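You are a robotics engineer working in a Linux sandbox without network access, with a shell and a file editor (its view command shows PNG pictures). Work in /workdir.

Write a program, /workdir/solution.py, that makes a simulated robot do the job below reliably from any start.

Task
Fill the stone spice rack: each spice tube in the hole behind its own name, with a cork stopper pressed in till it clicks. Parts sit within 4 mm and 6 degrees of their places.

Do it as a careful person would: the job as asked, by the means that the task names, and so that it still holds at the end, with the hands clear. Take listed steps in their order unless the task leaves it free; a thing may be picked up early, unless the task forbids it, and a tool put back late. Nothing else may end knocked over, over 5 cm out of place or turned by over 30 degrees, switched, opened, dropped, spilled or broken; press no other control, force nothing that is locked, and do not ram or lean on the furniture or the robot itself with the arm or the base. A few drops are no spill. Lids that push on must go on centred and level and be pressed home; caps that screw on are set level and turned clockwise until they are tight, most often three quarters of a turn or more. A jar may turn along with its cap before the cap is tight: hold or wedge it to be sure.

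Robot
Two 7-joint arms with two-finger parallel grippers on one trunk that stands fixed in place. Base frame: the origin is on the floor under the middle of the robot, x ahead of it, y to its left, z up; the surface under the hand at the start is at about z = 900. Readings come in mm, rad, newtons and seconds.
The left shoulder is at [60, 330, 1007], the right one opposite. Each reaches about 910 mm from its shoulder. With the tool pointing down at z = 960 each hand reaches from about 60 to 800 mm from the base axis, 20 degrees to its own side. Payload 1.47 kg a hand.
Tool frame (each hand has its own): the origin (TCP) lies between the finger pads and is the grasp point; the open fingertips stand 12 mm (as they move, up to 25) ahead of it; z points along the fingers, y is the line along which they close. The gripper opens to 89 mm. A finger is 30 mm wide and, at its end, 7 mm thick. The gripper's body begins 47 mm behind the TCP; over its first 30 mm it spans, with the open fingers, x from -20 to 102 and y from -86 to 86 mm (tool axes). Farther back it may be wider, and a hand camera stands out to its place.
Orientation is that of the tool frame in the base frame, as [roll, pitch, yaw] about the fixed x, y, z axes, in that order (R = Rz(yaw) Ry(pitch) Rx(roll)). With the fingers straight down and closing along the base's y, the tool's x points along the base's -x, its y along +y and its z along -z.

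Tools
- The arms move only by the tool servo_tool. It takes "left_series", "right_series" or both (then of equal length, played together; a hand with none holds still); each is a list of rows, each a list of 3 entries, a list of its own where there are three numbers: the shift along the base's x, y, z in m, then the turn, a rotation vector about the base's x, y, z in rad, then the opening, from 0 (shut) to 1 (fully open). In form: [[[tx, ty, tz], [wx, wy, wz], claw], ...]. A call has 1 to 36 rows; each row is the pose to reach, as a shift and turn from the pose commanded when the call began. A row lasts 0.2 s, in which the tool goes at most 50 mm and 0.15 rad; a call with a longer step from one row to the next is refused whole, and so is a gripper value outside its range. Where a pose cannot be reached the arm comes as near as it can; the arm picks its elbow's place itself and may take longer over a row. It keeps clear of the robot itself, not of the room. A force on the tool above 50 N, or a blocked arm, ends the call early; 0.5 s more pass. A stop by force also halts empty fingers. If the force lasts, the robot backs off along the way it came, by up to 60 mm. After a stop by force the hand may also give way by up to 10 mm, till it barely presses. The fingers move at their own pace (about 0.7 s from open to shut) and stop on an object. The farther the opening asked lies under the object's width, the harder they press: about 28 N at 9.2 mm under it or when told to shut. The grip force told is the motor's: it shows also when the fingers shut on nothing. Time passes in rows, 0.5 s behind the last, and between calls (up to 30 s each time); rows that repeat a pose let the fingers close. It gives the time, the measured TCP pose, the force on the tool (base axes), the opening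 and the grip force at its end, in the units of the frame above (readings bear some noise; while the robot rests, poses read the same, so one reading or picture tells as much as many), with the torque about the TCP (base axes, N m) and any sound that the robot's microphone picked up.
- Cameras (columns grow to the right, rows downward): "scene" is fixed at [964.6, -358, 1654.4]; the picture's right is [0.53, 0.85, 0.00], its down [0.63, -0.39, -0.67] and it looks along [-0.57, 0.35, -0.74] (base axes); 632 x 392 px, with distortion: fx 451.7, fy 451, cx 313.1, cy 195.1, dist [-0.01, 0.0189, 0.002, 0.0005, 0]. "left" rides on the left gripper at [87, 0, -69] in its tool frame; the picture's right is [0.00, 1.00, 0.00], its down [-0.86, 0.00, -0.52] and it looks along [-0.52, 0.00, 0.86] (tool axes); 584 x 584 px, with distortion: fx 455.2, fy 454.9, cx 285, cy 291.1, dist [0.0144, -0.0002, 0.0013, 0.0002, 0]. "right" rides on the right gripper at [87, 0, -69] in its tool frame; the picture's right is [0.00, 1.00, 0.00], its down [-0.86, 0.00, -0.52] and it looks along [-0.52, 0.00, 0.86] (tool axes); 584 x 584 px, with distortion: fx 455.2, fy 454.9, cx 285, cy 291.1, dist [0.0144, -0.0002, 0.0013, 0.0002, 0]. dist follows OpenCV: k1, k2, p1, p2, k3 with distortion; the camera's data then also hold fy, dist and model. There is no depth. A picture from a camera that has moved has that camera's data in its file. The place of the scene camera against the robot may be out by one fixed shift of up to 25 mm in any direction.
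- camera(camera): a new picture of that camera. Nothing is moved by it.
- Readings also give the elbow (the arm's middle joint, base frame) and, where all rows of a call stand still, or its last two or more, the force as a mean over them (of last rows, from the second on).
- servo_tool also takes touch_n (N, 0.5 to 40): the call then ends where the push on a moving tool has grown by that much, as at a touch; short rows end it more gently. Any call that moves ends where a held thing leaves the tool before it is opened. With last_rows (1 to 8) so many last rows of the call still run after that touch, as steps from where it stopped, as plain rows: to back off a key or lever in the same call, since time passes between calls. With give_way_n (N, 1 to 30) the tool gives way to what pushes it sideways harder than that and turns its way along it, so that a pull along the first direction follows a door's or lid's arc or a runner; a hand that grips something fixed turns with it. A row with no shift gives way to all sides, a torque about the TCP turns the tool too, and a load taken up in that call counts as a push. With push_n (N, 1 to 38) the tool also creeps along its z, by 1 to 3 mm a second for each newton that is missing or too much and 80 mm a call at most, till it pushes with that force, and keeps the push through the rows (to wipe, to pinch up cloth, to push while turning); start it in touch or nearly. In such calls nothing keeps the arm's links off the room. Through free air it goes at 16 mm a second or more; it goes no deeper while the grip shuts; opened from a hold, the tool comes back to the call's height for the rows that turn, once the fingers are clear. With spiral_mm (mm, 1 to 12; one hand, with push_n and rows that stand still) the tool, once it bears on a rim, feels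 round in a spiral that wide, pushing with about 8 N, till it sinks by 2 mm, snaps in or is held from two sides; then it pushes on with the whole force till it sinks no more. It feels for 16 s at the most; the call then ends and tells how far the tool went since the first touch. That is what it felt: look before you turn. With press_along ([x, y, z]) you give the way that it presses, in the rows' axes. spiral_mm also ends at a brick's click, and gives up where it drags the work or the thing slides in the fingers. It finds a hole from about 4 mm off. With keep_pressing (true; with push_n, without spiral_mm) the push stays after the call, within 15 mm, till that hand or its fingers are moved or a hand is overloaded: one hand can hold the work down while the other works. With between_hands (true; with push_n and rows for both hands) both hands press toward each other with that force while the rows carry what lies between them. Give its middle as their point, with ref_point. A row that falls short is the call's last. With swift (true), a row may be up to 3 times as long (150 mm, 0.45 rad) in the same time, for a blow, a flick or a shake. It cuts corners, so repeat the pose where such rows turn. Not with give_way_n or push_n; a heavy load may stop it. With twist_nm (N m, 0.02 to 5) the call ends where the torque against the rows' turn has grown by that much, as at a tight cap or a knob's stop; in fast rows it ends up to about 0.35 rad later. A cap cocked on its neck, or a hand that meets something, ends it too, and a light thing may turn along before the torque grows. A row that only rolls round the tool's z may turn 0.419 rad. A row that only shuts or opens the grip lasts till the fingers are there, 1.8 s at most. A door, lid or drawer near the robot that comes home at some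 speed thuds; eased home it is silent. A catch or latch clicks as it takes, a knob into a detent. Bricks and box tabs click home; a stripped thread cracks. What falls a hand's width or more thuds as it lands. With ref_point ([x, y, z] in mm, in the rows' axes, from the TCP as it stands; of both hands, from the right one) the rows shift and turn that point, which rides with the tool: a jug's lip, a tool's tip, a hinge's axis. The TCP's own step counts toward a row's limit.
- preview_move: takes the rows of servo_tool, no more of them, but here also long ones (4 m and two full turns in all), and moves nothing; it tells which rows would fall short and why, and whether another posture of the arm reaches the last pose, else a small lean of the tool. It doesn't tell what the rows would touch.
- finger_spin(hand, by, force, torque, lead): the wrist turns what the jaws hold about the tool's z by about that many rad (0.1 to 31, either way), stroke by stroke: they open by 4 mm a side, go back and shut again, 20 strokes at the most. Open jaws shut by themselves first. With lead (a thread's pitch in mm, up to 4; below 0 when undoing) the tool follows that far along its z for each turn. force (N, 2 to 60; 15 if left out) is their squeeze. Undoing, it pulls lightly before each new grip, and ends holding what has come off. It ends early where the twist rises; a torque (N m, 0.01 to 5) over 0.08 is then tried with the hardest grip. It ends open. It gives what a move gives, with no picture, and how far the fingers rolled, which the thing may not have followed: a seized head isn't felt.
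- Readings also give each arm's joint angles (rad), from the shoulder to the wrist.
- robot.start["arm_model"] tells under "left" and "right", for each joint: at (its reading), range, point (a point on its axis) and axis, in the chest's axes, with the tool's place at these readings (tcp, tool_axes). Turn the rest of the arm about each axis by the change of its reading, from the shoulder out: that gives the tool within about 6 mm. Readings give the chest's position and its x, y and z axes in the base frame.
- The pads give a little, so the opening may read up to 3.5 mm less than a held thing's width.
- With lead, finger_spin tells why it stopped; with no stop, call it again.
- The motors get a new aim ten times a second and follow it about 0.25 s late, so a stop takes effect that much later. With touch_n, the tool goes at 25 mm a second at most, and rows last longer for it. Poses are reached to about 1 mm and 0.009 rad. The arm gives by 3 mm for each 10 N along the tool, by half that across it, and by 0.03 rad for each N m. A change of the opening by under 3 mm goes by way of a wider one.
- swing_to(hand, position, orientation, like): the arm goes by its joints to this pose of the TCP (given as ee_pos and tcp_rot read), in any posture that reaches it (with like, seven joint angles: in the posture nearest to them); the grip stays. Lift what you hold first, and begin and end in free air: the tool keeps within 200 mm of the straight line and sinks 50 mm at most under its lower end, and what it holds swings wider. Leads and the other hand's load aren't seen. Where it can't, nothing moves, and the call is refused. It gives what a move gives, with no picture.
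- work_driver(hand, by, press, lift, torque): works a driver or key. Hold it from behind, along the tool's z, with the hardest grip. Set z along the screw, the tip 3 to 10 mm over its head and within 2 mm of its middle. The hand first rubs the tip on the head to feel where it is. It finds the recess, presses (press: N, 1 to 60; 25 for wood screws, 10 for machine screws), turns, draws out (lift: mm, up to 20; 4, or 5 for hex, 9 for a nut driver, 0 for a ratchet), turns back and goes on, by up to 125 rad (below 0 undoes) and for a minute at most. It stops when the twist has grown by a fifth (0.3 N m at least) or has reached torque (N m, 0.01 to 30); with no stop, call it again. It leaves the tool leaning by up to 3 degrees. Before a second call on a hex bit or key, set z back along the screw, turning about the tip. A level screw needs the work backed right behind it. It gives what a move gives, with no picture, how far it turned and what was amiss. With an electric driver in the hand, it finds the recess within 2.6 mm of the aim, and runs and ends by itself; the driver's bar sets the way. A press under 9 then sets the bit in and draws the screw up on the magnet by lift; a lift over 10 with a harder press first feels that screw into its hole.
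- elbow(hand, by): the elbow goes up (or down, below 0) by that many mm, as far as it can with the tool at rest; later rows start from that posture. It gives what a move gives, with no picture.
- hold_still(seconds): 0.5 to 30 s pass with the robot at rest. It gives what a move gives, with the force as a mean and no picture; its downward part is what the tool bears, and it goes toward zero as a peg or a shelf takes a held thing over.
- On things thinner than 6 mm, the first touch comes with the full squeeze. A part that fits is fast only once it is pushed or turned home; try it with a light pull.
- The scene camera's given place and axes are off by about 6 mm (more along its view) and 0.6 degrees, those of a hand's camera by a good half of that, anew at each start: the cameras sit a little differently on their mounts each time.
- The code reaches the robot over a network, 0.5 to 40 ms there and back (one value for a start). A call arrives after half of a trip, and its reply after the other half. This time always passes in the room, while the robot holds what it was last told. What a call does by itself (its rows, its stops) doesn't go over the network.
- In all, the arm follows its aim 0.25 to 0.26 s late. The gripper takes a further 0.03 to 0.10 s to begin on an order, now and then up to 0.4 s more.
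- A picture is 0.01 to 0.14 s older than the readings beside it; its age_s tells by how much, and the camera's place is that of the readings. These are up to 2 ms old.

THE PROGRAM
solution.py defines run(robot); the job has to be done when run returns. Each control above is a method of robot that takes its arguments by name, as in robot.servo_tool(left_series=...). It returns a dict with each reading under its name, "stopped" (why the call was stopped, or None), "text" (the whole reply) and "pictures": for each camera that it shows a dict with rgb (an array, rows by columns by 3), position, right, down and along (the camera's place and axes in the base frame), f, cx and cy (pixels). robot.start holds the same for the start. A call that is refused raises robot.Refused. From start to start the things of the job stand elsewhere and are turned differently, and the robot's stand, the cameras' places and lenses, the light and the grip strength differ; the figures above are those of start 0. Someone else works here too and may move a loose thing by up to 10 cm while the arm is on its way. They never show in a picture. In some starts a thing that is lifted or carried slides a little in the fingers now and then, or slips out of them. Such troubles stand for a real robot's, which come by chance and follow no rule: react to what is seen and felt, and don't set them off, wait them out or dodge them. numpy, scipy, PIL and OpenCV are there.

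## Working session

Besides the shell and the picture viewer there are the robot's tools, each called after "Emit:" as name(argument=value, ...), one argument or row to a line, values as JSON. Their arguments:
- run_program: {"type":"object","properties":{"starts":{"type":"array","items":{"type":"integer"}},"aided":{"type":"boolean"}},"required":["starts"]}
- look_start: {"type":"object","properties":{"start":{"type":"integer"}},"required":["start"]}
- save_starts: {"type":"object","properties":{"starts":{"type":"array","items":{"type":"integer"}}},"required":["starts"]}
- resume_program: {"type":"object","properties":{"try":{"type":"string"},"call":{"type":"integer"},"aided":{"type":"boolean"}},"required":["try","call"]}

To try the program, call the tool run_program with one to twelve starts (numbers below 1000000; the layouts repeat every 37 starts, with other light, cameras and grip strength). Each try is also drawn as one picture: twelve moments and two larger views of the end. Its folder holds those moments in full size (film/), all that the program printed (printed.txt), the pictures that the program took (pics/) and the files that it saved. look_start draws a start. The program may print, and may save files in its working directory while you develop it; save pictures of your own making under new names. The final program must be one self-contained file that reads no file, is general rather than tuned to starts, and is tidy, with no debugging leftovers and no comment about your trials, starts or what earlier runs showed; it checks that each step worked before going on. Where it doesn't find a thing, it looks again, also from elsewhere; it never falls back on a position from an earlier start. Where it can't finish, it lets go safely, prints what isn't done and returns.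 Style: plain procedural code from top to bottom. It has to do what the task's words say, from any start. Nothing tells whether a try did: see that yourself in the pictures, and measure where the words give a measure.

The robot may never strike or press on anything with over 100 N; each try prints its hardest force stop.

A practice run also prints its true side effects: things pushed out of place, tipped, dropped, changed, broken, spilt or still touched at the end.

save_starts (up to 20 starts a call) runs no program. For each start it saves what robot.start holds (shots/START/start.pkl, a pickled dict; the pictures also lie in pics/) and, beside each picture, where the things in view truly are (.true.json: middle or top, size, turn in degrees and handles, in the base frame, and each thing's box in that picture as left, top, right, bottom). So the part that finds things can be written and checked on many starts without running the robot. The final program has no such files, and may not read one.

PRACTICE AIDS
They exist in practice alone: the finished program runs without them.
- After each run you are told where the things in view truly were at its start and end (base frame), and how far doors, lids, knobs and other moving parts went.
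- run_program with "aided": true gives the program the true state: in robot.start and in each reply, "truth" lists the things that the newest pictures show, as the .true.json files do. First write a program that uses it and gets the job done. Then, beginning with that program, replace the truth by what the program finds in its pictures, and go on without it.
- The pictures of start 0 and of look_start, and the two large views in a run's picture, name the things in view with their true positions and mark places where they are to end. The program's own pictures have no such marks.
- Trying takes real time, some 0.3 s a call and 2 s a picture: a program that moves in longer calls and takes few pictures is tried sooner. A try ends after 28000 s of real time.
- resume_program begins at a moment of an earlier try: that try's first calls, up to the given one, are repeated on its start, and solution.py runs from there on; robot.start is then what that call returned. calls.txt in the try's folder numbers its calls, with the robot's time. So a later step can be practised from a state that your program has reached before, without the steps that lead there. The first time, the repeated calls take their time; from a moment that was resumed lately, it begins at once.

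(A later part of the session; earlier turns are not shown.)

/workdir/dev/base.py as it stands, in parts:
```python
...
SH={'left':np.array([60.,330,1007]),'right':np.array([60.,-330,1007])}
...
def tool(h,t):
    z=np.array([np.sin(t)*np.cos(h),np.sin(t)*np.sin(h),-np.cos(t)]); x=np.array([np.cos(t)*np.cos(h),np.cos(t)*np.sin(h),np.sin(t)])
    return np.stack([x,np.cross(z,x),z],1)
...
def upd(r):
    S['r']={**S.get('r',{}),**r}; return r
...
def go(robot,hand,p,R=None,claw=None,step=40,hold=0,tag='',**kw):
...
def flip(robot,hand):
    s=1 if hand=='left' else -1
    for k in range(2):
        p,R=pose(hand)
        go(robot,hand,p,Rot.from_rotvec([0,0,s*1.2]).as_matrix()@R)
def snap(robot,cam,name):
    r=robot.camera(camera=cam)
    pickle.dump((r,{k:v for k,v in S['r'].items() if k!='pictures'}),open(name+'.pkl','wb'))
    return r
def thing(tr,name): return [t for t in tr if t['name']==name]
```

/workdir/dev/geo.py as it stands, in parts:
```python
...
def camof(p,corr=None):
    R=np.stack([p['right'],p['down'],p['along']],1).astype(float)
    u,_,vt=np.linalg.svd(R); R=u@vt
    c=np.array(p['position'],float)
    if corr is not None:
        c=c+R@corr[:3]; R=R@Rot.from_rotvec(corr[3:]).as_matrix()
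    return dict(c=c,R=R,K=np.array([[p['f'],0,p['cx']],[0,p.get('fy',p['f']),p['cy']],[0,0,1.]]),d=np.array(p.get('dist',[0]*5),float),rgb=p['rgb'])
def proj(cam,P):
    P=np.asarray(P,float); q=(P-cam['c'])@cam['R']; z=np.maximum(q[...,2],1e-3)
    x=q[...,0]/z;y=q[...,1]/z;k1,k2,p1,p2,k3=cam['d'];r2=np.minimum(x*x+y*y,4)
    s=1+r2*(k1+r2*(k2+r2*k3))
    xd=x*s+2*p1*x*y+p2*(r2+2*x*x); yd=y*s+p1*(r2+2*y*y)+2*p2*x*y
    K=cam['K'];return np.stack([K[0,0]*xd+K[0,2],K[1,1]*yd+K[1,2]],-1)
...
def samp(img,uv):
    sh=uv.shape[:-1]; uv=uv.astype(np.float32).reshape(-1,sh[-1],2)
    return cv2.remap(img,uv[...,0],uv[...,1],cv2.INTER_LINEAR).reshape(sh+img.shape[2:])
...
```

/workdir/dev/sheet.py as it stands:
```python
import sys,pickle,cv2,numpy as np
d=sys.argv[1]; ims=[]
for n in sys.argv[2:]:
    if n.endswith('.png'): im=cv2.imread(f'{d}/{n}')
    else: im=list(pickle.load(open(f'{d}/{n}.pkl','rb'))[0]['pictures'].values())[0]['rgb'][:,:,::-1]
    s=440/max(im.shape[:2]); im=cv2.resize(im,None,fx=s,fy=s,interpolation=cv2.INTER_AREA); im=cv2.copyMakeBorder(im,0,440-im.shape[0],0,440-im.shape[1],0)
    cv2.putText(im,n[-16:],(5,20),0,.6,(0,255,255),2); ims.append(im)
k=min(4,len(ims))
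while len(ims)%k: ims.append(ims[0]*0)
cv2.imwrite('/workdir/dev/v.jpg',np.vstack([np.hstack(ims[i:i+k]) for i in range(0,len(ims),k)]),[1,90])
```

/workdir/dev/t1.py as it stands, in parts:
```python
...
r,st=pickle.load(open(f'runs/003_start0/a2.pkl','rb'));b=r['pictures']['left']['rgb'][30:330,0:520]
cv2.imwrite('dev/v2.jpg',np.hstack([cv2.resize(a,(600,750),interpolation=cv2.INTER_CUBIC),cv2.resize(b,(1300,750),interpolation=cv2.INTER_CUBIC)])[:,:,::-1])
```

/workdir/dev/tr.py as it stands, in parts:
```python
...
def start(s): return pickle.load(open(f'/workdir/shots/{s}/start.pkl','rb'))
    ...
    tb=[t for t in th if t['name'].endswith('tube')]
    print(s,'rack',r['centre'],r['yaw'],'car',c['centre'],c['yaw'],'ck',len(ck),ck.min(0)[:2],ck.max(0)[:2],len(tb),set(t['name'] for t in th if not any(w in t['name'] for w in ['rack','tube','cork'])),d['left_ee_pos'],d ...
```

Emit:
run_program(
  starts=[0],
  aided=true,
)

```text
start 0: the program ran to its end; ended at 74 s after 64 calls; force stops 0; side effects: none; picture: runs/006_start0/film.png
truly, at the start (base frame, mm): stone spice rack middle [518.0, 7.0, 919.0], turned -162.0 degrees; cinnamon tube middle [491.0, 252.0, 963.0], turned -114.0 degrees; cloves tube middle [547.0, 229.0, 963.0], turned -89.0 degrees; star anise tube middle [490.0, 300.0, 963.0], turned -64.0 degrees; cardamom tube middle [546.0, 325.0, 963.0], turned -114.0 degrees; orange peel tube middle [491.0, 204.0, 963.0], turned -89.0 degrees; allspice tube middle [546.0, 277.0, 963.0], turned -64.0 degrees; ginger tube middle [548.0, 181.0, 963.0], turned -114.0 degrees; cork stopper middle [391.0, -132.0, 913.0], turned -53.0 degrees; cork stopper middle [377.0, -273.0, 913.0], turned -99.0 degrees; cork stopper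 middle [483.0, -411.0, 913.0], turned -56.0 degrees; cork stopper middle [487.0, -254.0, 913.0], turned -78.0 degrees; cork stopper middle [374.0, -327.0, 913.0], turned -109.0 degrees; cork stopper middle [572.0, -199.0, 913.0], turned -69.0 degrees; cork stopper middle [615.0, -276.0, 913.0], turned -114.0 degrees; tube carrier middle [519.0, 253.0, 915.0], turned -89.0 degrees
truly, at the end (base frame, mm): stone spice rack middle [518.0, 7.0, 919.0], turned -162.0 degrees; cinnamon tube middle [645.0, 33.0, 963.0], turned -8.0 degrees; cloves tube middle [547.0, 229.0, 963.0], turned -89.0 degrees; star anise tube middle [490.0, 300.0, 963.0], turned -64.0 degrees; cardamom tube middle [546.0, 325.0, 963.0], turned -114.0 degrees; allspice tube middle [546.0, 277.0, 963.0], turned -64.0 degrees; ginger tube middle [548.0, 181.0, 963.0], turned -114.0 degrees; cork stopper middle [391.0, -132.0, 913.0], turned -53.0 degrees; cork stopper middle [377.0, -273.0, 913.0], turned -99.0 degrees; cork stopper middle [483.0, -411.0, 913.0], turned -56.0 degrees; cork stopper middle [487.0, -254.0, 913.0], turned -78.0 degrees; cork stopper middle [374.0, -327.0, 913.0], turned -109.0 degrees; cork stopper middle [645.0, 33.0, 1019.0], turned -64.0 degrees; cork stopper middle [615.0, -276.0, 913.0], turned -114.0 degrees; tube carrier middle [519.0, 253.0, 915.0], turned -89.0 degrees; pot of basil middle [851.0, 195.0, 1025.0], turned -90.0 degrees
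080. ] e [1.4 0.8 0.2] [ 2. -7. -2.] F [-0.1, -0.9, -0.3] g 29.5 28.2  
 r [ 637.7   31.6 1058. ] e [0.1 0.4 1.3] [ 3. -6. -1.] F [-0.8, 0.2, -0.8] g 29.5 28.1  
press r [ 637.7   31.6 1054. ] e [-0.5 -0.4 -0.1] [ 1. -5. -2.] F [-0.6, -0.9, -0.3] g 29.5 27.6  
press r [ 637.7   31.6 1052. ] e [-0.7 -0.2 -0.1] [ 1. -5. -2.] F [0.2, 0.5, -0.5] g 29.5 27.6  
press r [ 637.7   31.6 1050. ] e [-0.6 -0.2  0.7] [ 1. -5. -2.] F [-0.4, -0.4, -0.1] g 29.5 28.2  
press r [ 637.7   31.6 1048. ] e [-1.1 -0.9 -0.3] [ 1. -5. -2.] F [-1.2, 0.5, -0.1] g 29.5 28.1  
press r [ 637.7   31.6 1046. ] e [-0.2 -1.4 -0.2] [ 3. -4. -1.] F [-0.2, 0.3, 0.6] g 29.5 27.4  
press r [ 637.7   31.6 1044. ] e [-0.2 -1.2 -0.4] [ 1. -5. -2.] F [0.2, -0.8, 0.1] g 29.5 28.3  
press r [ 637.7   31.6 1042. ] e [-0.2 -0.7  0.4] [ 1. -5. -2.] F [0.6, -0.4, 0.5] g 29.5 27.9  
press r [ 637.7   31.6 1040. ] e [ 0.  -0.7  0.1] [ 3. -4. -1.] F [-0.2, 0.5, -1.0] g 29.5 28.0  
press r [ 637.7   31.6 1038. ] e [-0.1 -0.4  0.4] [ 3. -4. -1.] F [0.3, -0.5, 0.9] g 29.5 27.8  
press r [ 637.7   31.6 1036. ] e [-0.9  0.3  1.1] [ 4. -4. -0.] F [-1.2, 0.8, 2.5] g 29.5 27.6  ['heard: snap']
press r [ 637.7   31.6 1034. ] e [-0.8  0.1  3.1] [ 5. -1.  2.] F [-1.0, 0.8, 3.8] g 29.5 27.8  
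press r [ 637.7   31.6 1032. ] e [-0.9 -0.2  5. ] [ 8. -5.  1.] F [-1.2, -0.4, 6.8] g 29.5 27.8  
press r [ 637.7   31.6 1030. ] e [-0.7  0.2  7. ] [ 5. -6. -0.] F [-2.3, -0.5, 8.4] g 29.5 27.9  
press r [ 637.7   31.6 1028. ] e [-0.3  0.3  9. ] [ 6. -9. -0.] F [-1.9, -1.1, 11.0] g 29.5 27.8  
press r [ 637.7   31.6 1026. ] e [-0.2  0.1 10.9] [  7. -12.  -0.] F [-2.6, -1.0, 12.6] g 29.5 27.1  
[{'name': 'cinnamon tube', 'centre': [646.0, 34.0, 963.0], 'size': [27.0, 27.0, 110.0], 'yaw': -8.0, 'tilt': 1, 'foot_top_z': [908.0, 1018.0]}, {'name': 'cork stopper', 'centre': [647.0, 35.0, 1019.0], 'size': [30.0, 30.0, 27.0], 'yaw': -64.0, 'tilt': 1, 'foot_top_z': [1005.0, 1032.0]}]
 r [ 637.5   31.7 1036.9] e [-0.3 -0.5  0.1] [ 4. -4. -0.] F [0.3, 1.8, 1.7] g 29.5 27.3  
open r [ 637.5   31.7 1036.9] e [-0.6 -1.3 -0.6] [ 1. -2.  0.] F [-0.5, 0.8, -0.3] g 49.1 0.1  
 r [ 637.7   31.6 1100. ] e [ 0.1 -0.7 -0.3] [ 1. -2.  2.] F [0.7, 0.1, 0.2] g 49.1 0.0  
[{'name': 'cinnamon tube', 'centre': [645.0, 33.0, 963.0], 'size': [27.0, 27.0, 110.0], 'yaw': -8.0, 'tilt': 0, 'foot_top_z': [908.0, 1018.0]}, {'name': 'cork stopper', 'centre': [645.0, 33.0, 1019.0], 'size': [30.0, 30.0, 27.0], 'yaw': -64.0, 'tilt': 0, 'foot_top_z': [1005.0, 1032.0]}]
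```

```bash
cd /workdir; sed -n 11,26p runs/006_start0/printed.txt | cut -c1-200; python3 dev/sheet.py runs/006_start0 b2 b4 b5 b10 b11 b12; cat > dev/t3.py <<'E'
import sys; sys.path.insert(0,'/workdir/dev')
from geo import *
ims=[]
for n,ax in [('h0',0),('h1',0),('h2',1)]:
    r,st=pickle.load(open(f'runs/006_start0/{n}.pkl','rb')); cam=camof(r['pictures']['right'])
    p=np.array(st['left_ee_pos']);R=Rot.from_euler('xyz',st['left_tcp_rot']).as_matrix()
    A,B=np.meshgrid(np.arange(-130,130,.5),np.arange(-270,40,.5))
    o=samp(cam['rgb'],proj(cam,p+A[...,None]*R[:,ax]+B[...,None]*R[:,2])).copy()
    for a in range(-120,130,20): cv2.line(o,((a+130)*2,0),((a+130)*2,999),(0,255,0) if a else (255,0,0),1); cv2.putText(o,str(a),((a+130)*2,12),0,.35,(255,255,0))
    for b in range(-260,40,20): cv2.line(o,(0,(b+270)*2),(999,(b+270)*2),(0,255,0) if b else (255,0,0),1); cv2.putText(o,str(b),(0,(b+270)*2),0,.35,(255,255,0))
    ims.append(o)
cv2.imwrite('dev/v2.jpg',np.hstack(ims)[:,:,::-1])
E
python3 dev/t3.py
```

```text
 l [ 491.   254.6 1070. ] e [ 0.4 -0.4  1.9] [-2. -3. -6.] F [0.2, -1.6, 1.3] g 44.9 0.0  
[{'name': 'cinnamon tube', 'centre': [491.0, 252.0, 963.0], 'size': [27.0, 27.0, 110.0], 'yaw': -114.0, 'tilt': 0, 'foot_top_z': [908.0, 1018.0]}]
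 l [ 491.   254.6 1002. ] e [0.9 1.  1.2] [-2. -3. -4.] F [-0.5, 0.3, -0.3] g 44.9 0.1  
shut l [ 491.   254.6 1002. ] e [0.6 0.9 0.7] [-2. -1. -3.] F [-0.1, 0.1, 0.8] g 26.9 26.9  
 l [ 491.   254.6 1040. ] e [-0.1  0.5  0.2] [-2. -1. -3.] F [-0.3, 0.9, -0.6] g 26.9 27.4  
 l [ 491.   254.6 1130. ] e [ 0.2  1.  -0.4] [ 0.  1. -4.] F [0.0, 0.1, -0.9] g 26.9 27.6  
[{'name': 'cinnamon tube', 'centre': [491.0, 252.0, 1090.0], 'size': [27.0, 27.0, 110.0], 'yaw': -114.0, 'tilt': 0, 'foot_top_z': [1035.0, 1145.0]}]
 l [ 643.3   30.4 1130. ] e [ 0.6 -1.4 -0.3] [-2.  2.  1.] F [0.4, 0.0, -0.5] g 26.9 27.5  
 l [ 643.3   30.4 1042. ] e [1.5 0.4 0.3] [-2.  1. -1.] F [0.4, 0.0, -0.7] g 26.9 27.4  
[{'name': 'cinnamon tube', 'centre': [648.0, 31.0, 1002.0], 'size': [27.0, 27.0, 110.0], 'yaw': -7.0, 'tilt': 0, 'foot_top_z': [947.0, 1058.0]}] [645.785  31.171   0.   ]
insert l [643.3  30.4 990. ] e [ 0.5 -0.6 42.8] [-2.  2. -1.] F [0.2, -0.1, 1.1] g 26.9 27.6 stopped in row 6 (left hand): the force on the tool changed  
open l [ 643.3   30.4 1032.8] e [1.  0.3 0. ] [-2.  2. -1.] F [-0.7, 0.1, 0.4] g 44.9 0.1  
 l [ 643.3   30.4 1080. ] e [ 0.1  0.2 -1.1] [-2.  2. -1.] F [0.5, -0.2, 0.4] g 44.9 0.0  
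[{'name': 'cinnamon tube', 'centre': [645.0, 34.0, 963.0], 'size': [27.0, 27.0, 110.0], 'yaw': -9.0, 'tilt': 0, 'foot_top_z': [908.0, 1018.0]}]
 l [ 400.  250. 1150.] e [-0.6 -0.4  1.4] [ 1. -5.  1.] F [-0.7, 0.2, 0.2] g 44.9 0.1  
 r [ 564.5 -201.  1100. ] e [-1.1  1.8  0.5] [ 4.  1. -6.] F [0.3, -1.3, 1.0] g 52.8 0.0  
```

View /workdir/dev/v.jpg

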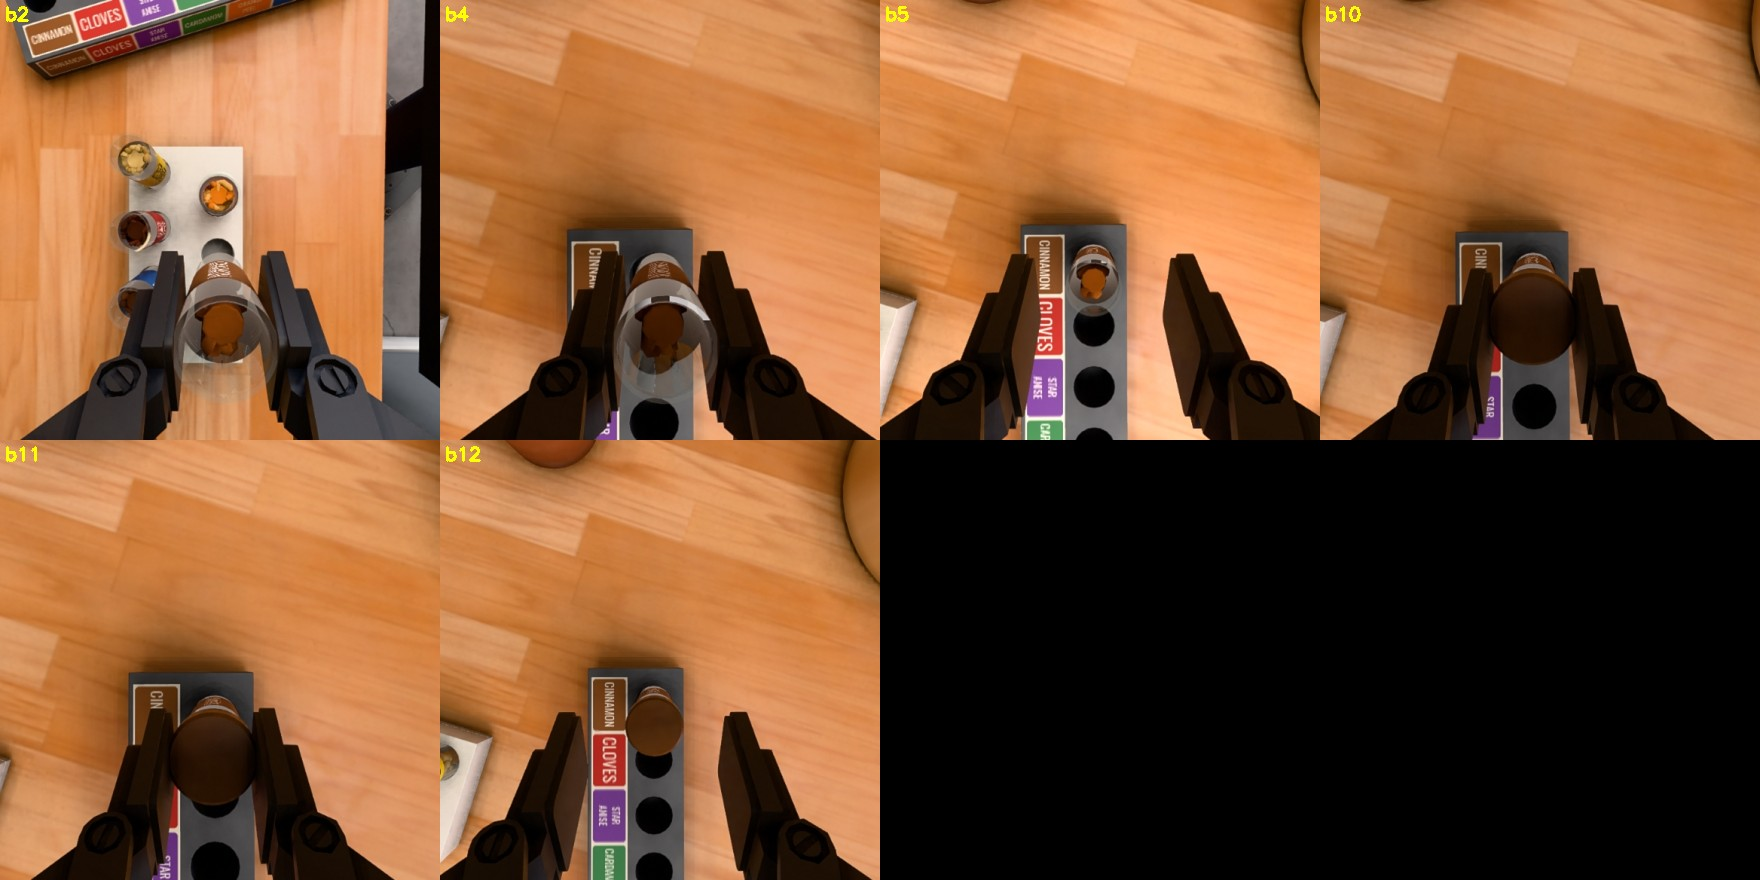

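View /workdir/dev/v2.jpg

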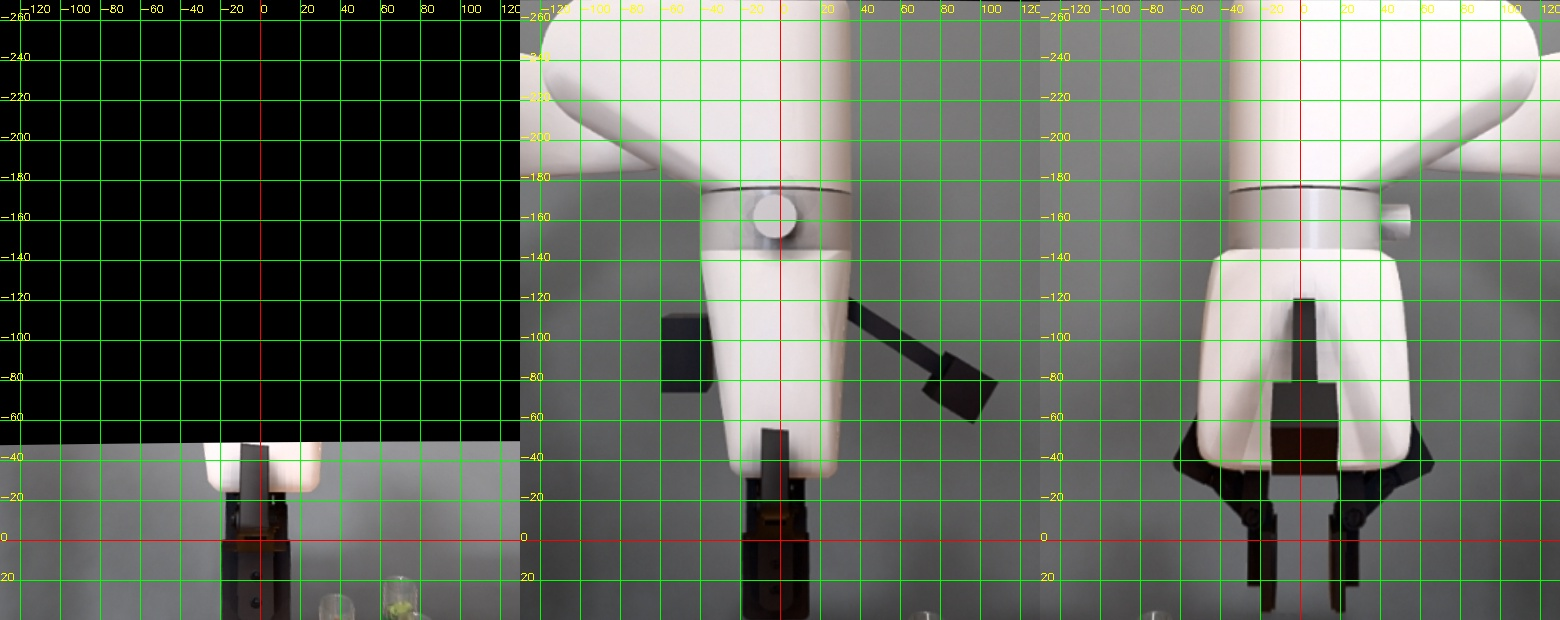

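```bash
cd /workdir; cat dev/base.py > solution.py; cat >> solution.py <<'E'
def wd(hand,p,R):
    v=np.array(p)-247*R[:,2]-SH[hand]; a=v@R[:,2]; b=np.sqrt(v@v-a*a); return np.hypot(a,b-76)
def view(robot,hand,P,h,t,d,name):
    R=tool(h,np.radians(t)); al=R@[-0.517,0,0.856]
    p=P-d*al-R@[87,0,-69]
    k=(SH[hand]-p)*[1,1,0]; k/=np.linalg.norm(k)
    while wd(hand,p,R)>630: p=p+5*k
    q=CMD[hand][0]
    if np.linalg.norm((q-p)[:2])>150 and min(q[2],p[2])<1080:
        go(robot,hand,(q+p)/2*[1,1,0]+Z*1130,R)
    go(robot,hand,p,R,hold=1); snap(robot,hand,name)
def run(robot):
    import builtins
    upd(robot.start); tr=robot.start['truth']
    rk=np.array(thing(tr,'stone spice rack')[0]['centre'])+Z*19
    tb=np.mean([t['centre'] for t in tr if t['name'].endswith('tube')],0)
    ck=np.array([t['centre'] for t in thing(tr,'cork stopper')])
    go(robot,'right',[380,-380,1200]); go(robot,'left',[380,330,1200])
    flip(robot,'right'); flip(robot,'left')
    snap(robot,'scene','sc')
    for hand,sg in [('left',1),('right',-1)]:
        view(robot,hand,np.array([620,sg*20,900.]),-sg*0.5,31,450,hand+'_s0')
        a=np.arctan2(*(rk-SH[hand])[1::-1])
        for i,(dh,t,d) in enumerate([(0,31,270),(0.9,35,170),(0,52,190),(-0.9,35,170),(-0.4,20,230),(0.4,40,135)]):
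            view(robot,hand,rk,a+dh,t,d,f'{hand}_c{i}')
        if hand=='left':
            view(robot,hand,np.array([570,250,900.]),0,31,450,hand+'_s1')
            view(robot,hand,tb,0,31,260,hand+'_t0')
            view(robot,hand,tb,0.8,45,220,hand+'_t1')
            go(robot,'left',[380,330,1200],tool(0,0.5))
        else:
            view(robot,hand,np.array([600,-290,900.]),0,31,450,hand+'_s1')
            view(robot,hand,ck[0],0,31,170,hand+'_k0')
            view(robot,hand,ck[3],0.4,45,170,hand+'_k1')
    print('-'*1500)
E
```

```text
(no output)
```

Emit:
run_program(
  starts=[1,8,18,23,27,0],
  aided=true,
)

```text
start 1: the program ran to its end; ended at 66 s after 50 calls; force stops 0; side effects: none; picture: runs/007_start1/film.png
truly, at the start (base frame, mm): stone spice rack middle [625.0, 15.0, 919.0], turned 32.0 degrees; cinnamon tube middle [528.0, 356.0, 963.0], turned -91.0 degrees; cloves tube middle [589.0, 357.0, 963.0], turned -66.0 degrees; star anise tube middle [508.0, 400.0, 963.0], turned -41.0 degrees; cardamom tube middle [550.0, 445.0, 963.0], turned -91.0 degrees; orange peel tube middle [548.0, 312.0, 963.0], turned -66.0 degrees; allspice tube middle [569.0, 401.0, 963.0], turned -41.0 degrees; ginger tube middle [609.0, 313.0, 963.0], turned -91.0 degrees; cork stopper middle [533.0, -198.0, 913.0], turned -75.0 degrees; cork stopper middle [474.0, -262.0, 913.0], turned 169.0 degrees; cork stopper middle [526.0, -264.0, 913.0], turned -88.0 degrees; cork stopper middle [600.0, -179.0, 913.0], turned -15.0 degrees; cork stopper middle [578.0, -285.0, 913.0], turned -83.0 degrees; cork stopper middle [726.0, -150.0, 913.0], turned -129.0 degrees; cork stopper middle [699.0, -295.0, 913.0], turned -64.0 degrees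; tube carrier middle [554.0, 368.0, 915.0], turned -66.0 degrees
truly, at the end (base frame, mm): stone spice rack middle [625.0, 15.0, 919.0], turned 32.0 degrees; cinnamon tube middle [528.0, 356.0, 963.0], turned -91.0 degrees; cloves tube middle [589.0, 357.0, 963.0], turned -66.0 degrees; star anise tube middle [508.0, 400.0, 963.0], turned -41.0 degrees; cardamom tube middle [550.0, 445.0, 963.0], turned -91.0 degrees; orange peel tube middle [548.0, 312.0, 963.0], turned -66.0 degrees; allspice tube middle [569.0, 401.0, 963.0], turned -41.0 degrees; ginger tube middle [609.0, 313.0, 963.0], turned -91.0 degrees; cork stopper middle [533.0, -198.0, 913.0], turned -75.0 degrees; cork stopper middle [474.0, -262.0, 913.0], turned 169.0 degrees; cork stopper middle [526.0, -264.0, 913.0], turned -88.0 degrees; cork stopper middle [600.0, -179.0, 913.0], turned -15.0 degrees; cork stopper middle [578.0, -285.0, 913.0], turned -83.0 degrees; cork stopper middle [726.0, -150.0, 913.0], turned -129.0 degrees; cork stopper middle [699.0, -295.0, 913.0], turned -64.0 degrees; tube carrier middle [554.0, 368.0, 915.0], turned -66.0 degrees
] e [-0.2  0.3  0.2] [ 1.  1. -0.] F [0.1, -0.3, 0.7] g 88.7 0.0  
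 r [ 592.2   -5.  1104. ] e [-0.7 -0.7  0.7] [-2.  1.  2.] F [-0.3, 0.1, -0.9] g 88.7 0.0  
 r [ 619.7  -27.8 1001.2] e [-1.5  0.  -0.2] [ 5. -4. -0.] F [0.6, -0.1, -0.5] g 88.7 0.1  
 r [ 567.9  -19.9 1004.5] e [ 0.1 -0.6 -0.5] [ 1. -3.  2.] F [-0.3, -0.1, -0.2] g 88.7 0.1  
 r [ 584.5   29.9 1001.2] e [-3.1 -5.5 -0.7] [ 21. -48.  64.] F [0.0, 0.3, -0.2] g 88.7 0.1  
 r [ 611.4   13.  1069.1] e [-14.9  -8.3 -12. ] [  99. -171.    1.] F [0.2, 0.2, 0.4] g 88.7 0.0  
 r [599.9 -20.  962.6] e [ 0.4 -0.5  0.2] [-1. -6. -5.] F [0.4, 0.3, 1.2] g 88.7 0.1  
 r [ 580.9 -155.  1130. ] e [ 0.4  0.4 -0.5] [-1.  0.  2.] F [-0.6, 0.0, -0.4] g 88.7 0.1  
 r [ 562.  -290.  1246.1] e [  1.8  17.7 -16.2] [ 3. -4.  2.] F [0.1, 0.1, -0.5] g 88.7 0.0  
 r [ 494.4 -198.   979. ] e [  0.6  18.5 -17.5] [-3. -5.  2.] F [0.4, 0.1, -0.4] g 88.7 0.0  
 r [ 550.7 -199.8  967.7] e [  1.5  18.1 -16.6] [ 5. -4.  3.] F [0.2, -0.8, -0.2] g 88.7 0.0  
----------------------------------------------------------------------------------------------------------------------------------------------------------------------------------------------------------------------------------------------------------------------------------------------------------------------------------------------------------------------------------------------------------------------------------------------------------------------------------------------------------------------------------------------------------------------------------------------------------------------------------------------------------------------------------------------------------------------------------------------------------------------------------------------------------------------------------------------------------------------------------------------------------------------------------------------------------------------------------------------------------------------------------------------------------------------------------------------------------------------------------------------------------------------------------------------------------------------------------------------------------------------------------------------------------------------------------------------------------------------------------------------------------------------------------------------------------------------------------------------------------------------------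--------------------------------

start 8: the program ran to its end; ended at 62 s after 50 calls; force stops 0; side effects: none; picture: runs/007_start8/film.png
truly, at the start (base frame, mm): stone spice rack middle [713.0, -72.0, 919.0], turned -2.0 degrees; cinnamon tube middle [513.0, 82.0, 963.0], turned -116.0 degrees; cloves tube middle [569.0, 58.0, 963.0], turned -91.0 degrees; star anise tube middle [514.0, 130.0, 963.0], turned -66.0 degrees; cardamom tube middle [570.0, 154.0, 963.0], turned -116.0 degrees; orange peel tube middle [513.0, 34.0, 963.0], turned -91.0 degrees; allspice tube middle [569.0, 106.0, 963.0], turned -66.0 degrees; ginger tube middle [568.0, 10.0, 963.0], turned -116.0 degrees; cork stopper middle [494.0, -258.0, 913.0], turned -56.0 degrees; cork stopper middle [525.0, -357.0, 913.0], turned 1.0 degrees; cork stopper middle [474.0, -462.0, 913.0], turned -69.0 degrees; cork stopper middle [570.0, -229.0, 913.0], turned -68.0 degrees; cork stopper middle [558.0, -420.0, 913.0], turned -62.0 degrees; cork stopper middle [580.0, -354.0, 913.0], turned -45.0 degrees; cork stopper middle [736.0, -275.0, 913.0], turned -111.0 degrees; tube carrier middle [541.0, 82.0, 915.0], turned -91.0 degrees
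truly, at the end (base frame, mm): stone spice rack middle [713.0, -72.0, 919.0], turned -2.0 degrees; cinnamon tube middle [514.0, 99.0, 963.0], turned -110.0 degrees; cloves tube middle [572.0, 79.0, 963.0], turned -86.0 degrees; star anise tube middle [511.0, 147.0, 963.0], turned -60.0 degrees; cardamom tube middle [565.0, 175.0, 963.0], turned -111.0 degrees; orange peel tube middle [518.0, 51.0, 963.0], turned -85.0 degrees; allspice tube middle [569.0, 127.0, 963.0], turned -61.0 degrees; ginger tube middle [576.0, 32.0, 963.0], turned -114.0 degrees; cork stopper middle [494.0, -258.0, 913.0], turned -56.0 degrees; cork stopper middle [525.0, -357.0, 913.0], turned 1.0 degrees; cork stopper middle [474.0, -462.0, 913.0], turned -69.0 degrees; cork stopper middle [570.0, -229.0, 913.0], turned -68.0 degrees; cork stopper middle [558.0, -420.0, 913.0], turned -62.0 degrees; cork stopper middle [580.0, -354.0, 913.0], turned -45.0 degrees; cork stopper middle [736.0, -275.0, 913.0], turned -111.0 degrees; tube carrier middle [542.0, 101.0, 915.0], turned -85.0 degrees
0.1  
 r [ 586.6  -38.2 1246.1] e [-0.3  0.4 -1. ] [-4.  6.  4.] F [0.4, 0.3, -0.4] g 88.6 0.1  
 r [ 677.3  -86.1 1104. ] e [-0.1 -1.2 -0.4] [-2.  5.  4.] F [0.7, 0.5, 0.7] g 88.6 0.1  
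 r [ 700.5 -113.3 1001.2] e [ 0.  -0.8 -1.1] [ 1. -1.  2.] F [-0.1, -0.5, 0.6] g 88.6 0.0  
 r [ 650.8  -96.6 1004.5] e [-0.  -0.   0.8] [-2.  3.  2.] F [0.4, 0.9, -0.3] g 88.6 0.2  
 r [ 675.6  -50.4 1001.2] e [ 0.2  0.8 -0.2] [-1.  1.  1.] F [1.1, -0.4, 0.8] g 88.6 0.0  
 r [ 699.3  -71.7 1069.1] e [-1.2 -0.2 -0.7] [1. 0. 1.] F [0.2, 0.0, 0.0] g 88.6 0.1  
 r [ 682.2 -102.2  962.6] e [ 0.7  0.8 -0.4] [-2.  3.  4.] F [-0.1, 0.4, -0.1] g 88.6 0.1  
 r [ 622.1 -196.1 1130. ] e [0.5 0.  0.5] [5. 0. 1.] F [-0.2, 0.5, -0.3] g 88.6 0.0  
 r [ 562.  -290.  1246.1] e [ 1.3 -0.9 -1.8] [ 3.  0. -0.] F [0.0, 0.4, 0.2] g 88.6 0.2  
 r [ 455.4 -258.   979. ] e [ 0.7  1.5 -1.6] [ 3.  0. -0.] F [0.1, -0.9, -0.4] g 88.6 0.1  
 r [ 520.7 -249.8  967.7] e [ 0.2  0.9 -0.3] [ 0.  0. -2.] F [-0.5, 0.5, 0.6] g 88.6 0.1  
------------------------------------------------------------------------------------------------------------------------------------------------------------------------------------------------------------------------------------------------------------------------------------------------------------------------------------------------------------------------------------------------------------------------------------------------------------------------------------------------------------------------------------------------------------------------------------------------------------------------------------------------------------------------------------------------------------------------------------------------------------------------------------------------------------------------------------------------------------------------------------------------------------------------------------------------------------------------------------------------------------------------------------------------------------------------------------------------------------------------------------------------------------------------------------------------------------------------------------------------------------------------------------------------------------------------------------------------------------------------------------------------------------------------------------------------------------------------------------------------------------------------------------------------------------

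start 18: the program ran to its end; ended at 59 s after 52 calls; force stops 0; side effects: none; picture: runs/007_start18/film.png
truly, at the start (base frame, mm): stone spice rack middle [591.0, 61.0, 919.0], turned -136.0 degrees; cinnamon tube middle [446.0, 323.0, 963.0], turned -127.0 degrees; cloves tube middle [496.0, 288.0, 963.0], turned -102.0 degrees; star anise tube middle [456.0, 370.0, 963.0], turned -77.0 degrees; cardamom tube middle [515.0, 383.0, 963.0], turned -127.0 degrees; orange peel tube middle [436.0, 276.0, 963.0], turned -102.0 degrees; allspice tube middle [506.0, 336.0, 963.0], turned -77.0 degrees; ginger tube middle [486.0, 241.0, 963.0], turned -127.0 degrees; cork stopper middle [484.0, -120.0, 913.0], turned -82.0 degrees; cork stopper middle [414.0, -210.0, 913.0], turned -93.0 degrees; cork stopper middle [423.0, -284.0, 913.0], turned -104.0 degrees; cork stopper middle [613.0, -201.0, 913.0], turned 45.0 degrees; cork stopper middle [475.0, -209.0, 913.0], turned -61.0 degrees; cork stopper middle [538.0, -140.0, 913.0], turned -102.0 degrees; cork stopper middle [602.0, -111.0, 913.0], turned -65.0 degrees; tube carrier middle [473.0, 318.0, 915.0], turned -102.0 degrees
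truly, at the end (base frame, mm): stone spice rack middle [591.0, 61.0, 919.0], turned -136.0 degrees; cinnamon tube middle [446.0, 323.0, 963.0], turned -127.0 degrees; cloves tube middle [496.0, 288.0, 963.0], turned -102.0 degrees; star anise tube middle [456.0, 370.0, 963.0], turned -77.0 degrees; cardamom tube middle [515.0, 383.0, 963.0], turned -127.0 degrees; orange peel tube middle [436.0, 276.0, 963.0], turned -102.0 degrees; allspice tube middle [506.0, 336.0, 963.0], turned -77.0 degrees; ginger tube middle [486.0, 241.0, 963.0], turned -127.0 degrees; cork stopper middle [484.0, -120.0, 913.0], turned -82.0 degrees; cork stopper middle [414.0, -210.0, 913.0], turned -93.0 degrees; cork stopper middle [423.0, -284.0, 913.0], turned -104.0 degrees; cork stopper middle [613.0, -201.0, 913.0], turned 45.0 degrees; cork stopper middle [475.0, -209.0, 913.0], turned -61.0 degrees; cork stopper middle [538.0, -140.0, 913.0], turned -102.0 degrees; cork stopper middle [602.0, -111.0, 913.0], turned -65.0 degrees; last board on the long bench middle [450.0, -745.0, 904.0], turned -90.0 degrees
206.  -344.1  -47.7] [-872.  -57. 1020.] F [-0.2, -0.8, 0.3] g 88.8 0.0  
 r [ 549.3   72.3 1001.2] e [-218.1 -395.3  -43.4] [-680.  122. 1968.] F [-0.5, -0.1, -0.3] g 88.8 0.0  
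 r [ 577.6   57.8 1069.1] e [-218.7 -396.1  -43.2] [-134.  -95. 2081.] F [0.1, 0.0, 0.0] g 88.8 0.0  
 r [569.   23.9 962.6] e [-219.2 -397.   -40.1] [-400. -753. 1904.] F [-0.5, -4.3, 8.9] g 88.8 0.1  
 r [ 565.5 -133.  1130. ] e [-220.5 -395.4  -43.2] [-543.  -63. 2012.] F [-0.1, 0.0, 0.0] g 88.8 0.0  
 r [ 562.  -290.  1246.1] e [-218.6 -376.9  -55.1] [-557.  -53. 2015.] F [1.2, 0.3, 0.0] g 88.8 0.1  
 r [ 503.7 -205.  1130. ] e [-218.  -378.5  -55.6] [-562.  -52. 2012.] F [0.0, 0.8, 0.1] g 88.8 0.1  
 r [ 445.4 -120.   979. ] e [-219.3 -378.2  -55.5] [-557.  -51. 2014.] F [0.4, 0.2, 0.1] g 88.8 0.0  
 r [ 504.5 -170.9 1130. ] e [-219.5 -378.6  -54.6] [-923. -446. 1823.] F [-0.3, 0.1, 0.0] g 88.8 0.1  
 r [ 563.7 -221.8  967.7] e [-217.8 -381.6  -50.6] [-932. -431. 1819.] F [-5.0, -1.7, 10.3] g 86.7 0.0  
------------------------------------------------------------------------------------------------------------------------------------------------------------------------------------------------------------------------------------------------------------------------------------------------------------------------------------------------------------------------------------------------------------------------------------------------------------------------------------------------------------------------------------------------------------------------------------------------------------------------------------------------------------------------------------------------------------------------------------------------------------------------------------------------------------------------------------------------------------------------------------------------------------------------------------------------------------------------------------------------------------------------------------------------------------------------------------------------------------------------------------------------------------------------------------------------------------------------------------------------------------------------------------------------------------------------------------------------------------------------------------------------------------------------------------------------------------------------------------------------------------------------------------------------------------

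start 23: the program ran to its end; ended at 54 s after 50 calls; force stops 0; side effects: none; picture: runs/007_start23/film.png
truly, at the start (base frame, mm): stone spice rack middle [730.0, 3.0, 919.0], turned -117.0 degrees; cinnamon tube middle [605.0, 288.0, 963.0], turned -123.0 degrees; cloves tube middle [657.0, 256.0, 963.0], turned -98.0 degrees; star anise tube middle [612.0, 335.0, 963.0], turned -73.0 degrees; cardamom tube middle [670.0, 351.0, 963.0], turned -123.0 degrees; orange peel tube middle [598.0, 240.0, 963.0], turned -98.0 degrees; allspice tube middle [664.0, 304.0, 963.0], turned -73.0 degrees; ginger tube middle [651.0, 208.0, 963.0], turned -123.0 degrees; cork stopper middle [577.0, -188.0, 913.0], turned -178.0 degrees; cork stopper middle [639.0, -199.0, 913.0], turned -84.0 degrees; cork stopper middle [565.0, -402.0, 913.0], turned -124.0 degrees; cork stopper middle [565.0, -309.0, 913.0], turned -145.0 degrees; cork stopper middle [620.0, -306.0, 913.0], turned -71.0 degrees; cork stopper middle [629.0, -250.0, 913.0], turned -103.0 degrees; cork stopper middle [763.0, -188.0, 913.0], turned -92.0 degrees; last board on the long bench middle [600.0, -845.0, 904.0], turned -90.0 degrees
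truly, at the end (base frame, mm): stone spice rack middle [730.0, 3.0, 919.0], turned -117.0 degrees; cinnamon tube middle [605.0, 288.0, 963.0], turned -123.0 degrees; cloves tube middle [657.0, 256.0, 963.0], turned -98.0 degrees; star anise tube middle [612.0, 335.0, 963.0], turned -73.0 degrees; cardamom tube middle [670.0, 351.0, 963.0], turned -123.0 degrees; orange peel tube middle [598.0, 240.0, 963.0], turned -98.0 degrees; allspice tube middle [664.0, 304.0, 963.0], turned -73.0 degrees; ginger tube middle [651.0, 208.0, 963.0], turned -123.0 degrees; cork stopper middle [577.0, -188.0, 913.0], turned -178.0 degrees; cork stopper middle [639.0, -199.0, 913.0], turned -84.0 degrees; cork stopper middle [565.0, -402.0, 913.0], turned -124.0 degrees; cork stopper middle [565.0, -309.0, 913.0], turned -145.0 degrees; cork stopper middle [620.0, -306.0, 913.0], turned -71.0 degrees; cork stopper middle [629.0, -250.0, 913.0], turned -103.0 degrees; cork stopper middle [763.0, -188.0, 913.0], turned -92.0 degrees; tube carrier middle [633.0, 284.0, 915.0], turned -98.0 degrees
5.  -363.9   92.8] [-516.  270. 1220.] F [-0.4, -0.6, 0.1] g 88.5 0.0  
 r [ 721.   -39.2 1001.2] e [-313.5 -363.9   92.7] [-546. -318. 1199.] F [0.2, -0.8, -0.1] g 88.5 0.0  
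 r [ 670.1  -26.8 1004.5] e [-316.4 -364.5   93.8] [-881.   80. 1018.] F [0.5, -0.5, -0.6] g 88.5 0.0  
 r [ 690.9   21.3 1001.2] e [-334.8 -406.6   96.2] [-613.  281. 1891.] F [-0.6, 0.2, -0.4] g 88.5 0.1  
 r [ 698.4   -6.9 1069.1] e [-332.7 -405.9   96.3] [-167.  -12. 2001.] F [0.1, 0.0, 0.5] g 88.5 0.0  
 r [701.9 -29.7 962.6] e [-330.9 -405.8   95.1] [-545. -637. 1823.] F [0.5, -0.3, 0.0] g 88.5 0.0  
 r [ 632.  -159.9 1130. ] e [-332.9 -405.7   96.8] [-544.    2. 1930.] F [0.2, 0.0, -0.9] g 88.5 0.0  
 r [ 562.  -290.  1246.1] e [-300.  -341.3   41.5] [-542.    1. 1932.] F [-0.5, -0.4, 0.1] g 88.5 0.0  
 r [ 538.4 -188.   979. ] e [-300.2 -342.8   38.4] [-542.    1. 1932.] F [0.2, -0.5, 0.0] g 88.5 0.1  
 r [ 515.7 -329.8  967.7] e [-299.8 -345.8   39.7] [-913. -390. 1740.] F [-1.1, 1.2, 0.7] g 88.5 0.0  
------------------------------------------------------------------------------------------------------------------------------------------------------------------------------------------------------------------------------------------------------------------------------------------------------------------------------------------------------------------------------------------------------------------------------------------------------------------------------------------------------------------------------------------------------------------------------------------------------------------------------------------------------------------------------------------------------------------------------------------------------------------------------------------------------------------------------------------------------------------------------------------------------------------------------------------------------------------------------------------------------------------------------------------------------------------------------------------------------------------------------------------------------------------------------------------------------------------------------------------------------------------------------------------------------------------------------------------------------------------------------------------------------------------------------------------------------------------------------------------------------------------------------------------------------------

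start 27: the program ran to its end; ended at 61 s after 50 calls; force stops 0; side effects: none; picture: runs/007_start27/film.png
truly, at the start (base frame, mm): stone spice rack middle [660.0, -10.0, 919.0], turned -3.0 degrees; cinnamon tube middle [622.0, 264.0, 963.0], turned -148.0 degrees; cloves tube middle [656.0, 214.0, 963.0], turned -123.0 degrees; star anise tube middle [648.0, 305.0, 963.0], turned -98.0 degrees; cardamom tube middle [708.0, 295.0, 963.0], turned -148.0 degrees; orange peel tube middle [596.0, 224.0, 963.0], turned -123.0 degrees; allspice tube middle [682.0, 254.0, 963.0], turned -98.0 degrees; ginger tube middle [630.0, 174.0, 963.0], turned -148.0 degrees; cork stopper middle [525.0, -176.0, 913.0], turned -69.0 degrees; cork stopper middle [598.0, -239.0, 913.0], turned 123.0 degrees; cork stopper middle [568.0, -452.0, 913.0], turned -82.0 degrees; cork stopper middle [501.0, -254.0, 913.0], turned -116.0 degrees; cork stopper middle [518.0, -329.0, 913.0], turned -124.0 degrees; cork stopper middle [670.0, -252.0, 913.0], turned -101.0 degrees; cork stopper middle [629.0, -336.0, 913.0], turned -97.0 degrees; tube carrier middle [646.0, 249.0, 915.0], turned -123.0 degrees
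truly, at the end (base frame, mm): stone spice rack middle [683.0, 37.0, 919.0], turned -2.0 degrees; cinnamon tube middle [622.0, 264.0, 963.0], turned -148.0 degrees; cloves tube middle [656.0, 214.0, 963.0], turned -123.0 degrees; star anise tube middle [648.0, 305.0, 963.0], turned -98.0 degrees; cardamom tube middle [708.0, 295.0, 963.0], turned -148.0 degrees; orange peel tube middle [596.0, 224.0, 963.0], turned -123.0 degrees; allspice tube middle [682.0, 254.0, 963.0], turned -98.0 degrees; ginger tube middle [630.0, 174.0, 963.0], turned -148.0 degrees; cork stopper middle [525.0, -176.0, 913.0], turned -69.0 degrees; cork stopper middle [598.0, -239.0, 913.0], turned 123.0 degrees; cork stopper middle [568.0, -452.0, 913.0], turned -82.0 degrees; cork stopper middle [501.0, -254.0, 913.0], turned -116.0 degrees; cork stopper middle [518.0, -329.0, 913.0], turned -124.0 degrees; cork stopper middle [670.0, -252.0, 913.0], turned -101.0 degrees; cork stopper middle [629.0, -336.0, 913.0], turned -97.0 degrees; tube carrier middle [646.0, 249.0, 915.0], turned -123.0 degrees
  
 r [ 586.6  -38.2 1246.1] e [-0.2  0.8 -1.9] [ 0.  2. -0.] F [0.3, 0.1, -0.1] g 89.0 0.0  
 r [ 626.1  -28.1 1104. ] e [ 0.1 -0.2 -0.4] [-0.  3. -1.] F [0.7, 0.8, 0.0] g 89.0 0.1  
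 r [ 652.2  -52.5 1001.2] e [-0.7 -0.   0.4] [ 3. -2. -3.] F [0.6, -0.8, 1.1] g 89.0 0.1  
 r [ 601.   -41.5 1004.5] e [-0.5  0.5  0.5] [ 2. -1. -1.] F [-0.2, 0.8, -0.2] g 89.0 0.0  
 r [ 620.4    7.2 1001.2] e [ 0.4  0.1 -0.5] [-0.  2. -1.] F [-0.2, 0.2, 0.5] g 89.0 0.1  
 r [ 646.3  -11.2 1069.1] e [0.7 0.7 0.9] [ 1.  3. -1.] F [-0.8, -0.3, -0.3] g 89.0 0.2  
 r [632.9 -43.5 962.6] e [-0.6 -0.3  0.3] [ 4.  0. -3.] F [0.0, 0.3, 0.0] g 89.0 0.1  
 r [ 597.4 -166.7 1130. ] e [ 0.1 -0.2 -1.5] [ 1.  0. -7.] F [-0.9, 0.3, 0.4] g 89.0 0.1  
 r [ 562.  -290.  1246.1] e [1.1 0.3 0. ] [ 1.  0. -5.] F [-0.3, 0.1, -0.9] g 89.0 0.1  
 r [ 486.4 -176.   979. ] e [-0.6  1.  -0.5] [-1.  0. -6.] F [0.7, -0.5, -0.2] g 89.0 0.0  
 r [ 451.7 -274.8  967.7] e [ 0.3  1.4 -0.6] [ 1.  1. -1.] F [-0.5, 0.5, -0.5] g 89.0 0.0  
------------------------------------------------------------------------------------------------------------------------------------------------------------------------------------------------------------------------------------------------------------------------------------------------------------------------------------------------------------------------------------------------------------------------------------------------------------------------------------------------------------------------------------------------------------------------------------------------------------------------------------------------------------------------------------------------------------------------------------------------------------------------------------------------------------------------------------------------------------------------------------------------------------------------------------------------------------------------------------------------------------------------------------------------------------------------------------------------------------------------------------------------------------------------------------------------------------------------------------------------------------------------------------------------------------------------------------------------------------------------------------------------------------------------------------------------------------------------------------------------------------------------------------------------------------

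start 0: the program ran to its end; ended at 64 s after 52 calls; force stops 0; side effects: none; picture: runs/007_start0/film.png
truly, at the start (base frame, mm): stone spice rack middle [518.0, 7.0, 919.0], turned -162.0 degrees; cinnamon tube middle [491.0, 252.0, 963.0], turned -114.0 degrees; cloves tube middle [547.0, 229.0, 963.0], turned -89.0 degrees; star anise tube middle [490.0, 300.0, 963.0], turned -64.0 degrees; cardamom tube middle [546.0, 325.0, 963.0], turned -114.0 degrees; orange peel tube middle [491.0, 204.0, 963.0], turned -89.0 degrees; allspice tube middle [546.0, 277.0, 963.0], turned -64.0 degrees; ginger tube middle [548.0, 181.0, 963.0], turned -114.0 degrees; cork stopper middle [391.0, -132.0, 913.0], turned -53.0 degrees; cork stopper middle [377.0, -273.0, 913.0], turned -99.0 degrees; cork stopper middle [483.0, -411.0, 913.0], turned -56.0 degrees; cork stopper middle [487.0, -254.0, 913.0], turned -78.0 degrees; cork stopper middle [374.0, -327.0, 913.0], turned -109.0 degrees; cork stopper middle [572.0, -199.0, 913.0], turned -69.0 degrees; cork stopper middle [615.0, -276.0, 913.0], turned -114.0 degrees; tube carrier middle [519.0, 253.0, 915.0], turned -89.0 degrees
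truly, at the end (base frame, mm): stone spice rack middle [584.0, 23.0, 919.0], turned -162.0 degrees; cinnamon tube middle [491.0, 252.0, 963.0], turned -114.0 degrees; cloves tube middle [547.0, 229.0, 963.0], turned -89.0 degrees; star anise tube middle [490.0, 300.0, 963.0], turned -64.0 degrees; cardamom tube middle [546.0, 325.0, 963.0], turned -114.0 degrees; orange peel tube middle [491.0, 204.0, 963.0], turned -89.0 degrees; allspice tube middle [546.0, 277.0, 963.0], turned -64.0 degrees; ginger tube middle [548.0, 181.0, 963.0], turned -114.0 degrees; cork stopper middle [391.0, -132.0, 913.0], turned -53.0 degrees; cork stopper middle [377.0, -273.0, 913.0], turned -99.0 degrees; cork stopper middle [483.0, -411.0, 913.0], turned -56.0 degrees; cork stopper middle [487.0, -254.0, 913.0], turned -78.0 degrees; cork stopper middle [374.0, -327.0, 913.0], turned -109.0 degrees; cork stopper middle [572.0, -199.0, 913.0], turned -69.0 degrees; cork stopper middle [615.0, -276.0, 913.0], turned -114.0 degrees; tube carrier middle [519.0, 253.0, 915.0], turned -89.0 degrees
hing, up to 14 N']
 r [496.  -30.1 962.6] e [-0.9 -1.1  0.3] [-3. -4. -2.] F [0.4, 0.0, -0.4] g 88.8 0.0  ['the left forearm leant on something, up to 26 N']
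 r [ 529. -160. 1130.] e [-0.4 -1.6 -0.9] [ 3.  1. -0.] F [-0.1, 0.1, 0.4] g 88.8 0.1  ['the left forearm leant on something, up to 10 N']
 r [ 562.  -290.  1246.1] e [-1.  -0.3  1. ] [1. 2. 3.] F [0.4, -0.1, -0.7] g 88.8 0.1  ['the left forearm leant on something, up to 13 N']
 r [ 457.2 -211.  1130. ] e [-1.  -0.3 -0.4] [ 1. -2.  3.] F [0.2, -0.4, 0.6] g 88.8 0.1  ['the left forearm leant on something, up to 14 N']
 r [ 352.4 -132.   979. ] e [0.9 0.5 1. ] [ 1. -2.  1.] F [-0.6, 0.0, 0.1] g 88.8 0.0  ['the left forearm leant on something, up to 14 N']
 r [ 395.  -203.4 1130. ] e [-0.9 -1.1  0.8] [0. 2. 1.] F [0.2, 0.0, 0.1] g 88.8 0.0  ['the left forearm leant on something, up to 18 N']
 r [ 437.7 -274.8  967.7] e [-1.  -0.2  2. ] [-1.  1. -2.] F [0.8, -1.1, -0.1] g 88.8 0.0  ['the left forearm leant on something, up to 18 N']
------------------------------------------------------------------------------------------------------------------------------------------------------------------------------------------------------------------------------------------------------------------------------------------------------------------------------------------------------------------------------------------------------------------------------------------------------------------------------------------------------------------------------------------------------------------------------------------------------------------------------------------------------------------------------------------------------------------------------------------------------------------------------------------------------------------------------------------------------------------------------------------------------------------------------------------------------------------------------------------------------------------------------------------------------------------------------------------------------------------------------------------------------------------------------------------------------------------------------------------------------------------------------------------------------------------------------------------------------------------------------------------------------------------------------------------------------------------------------------------------------------------------------------------------------------
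```

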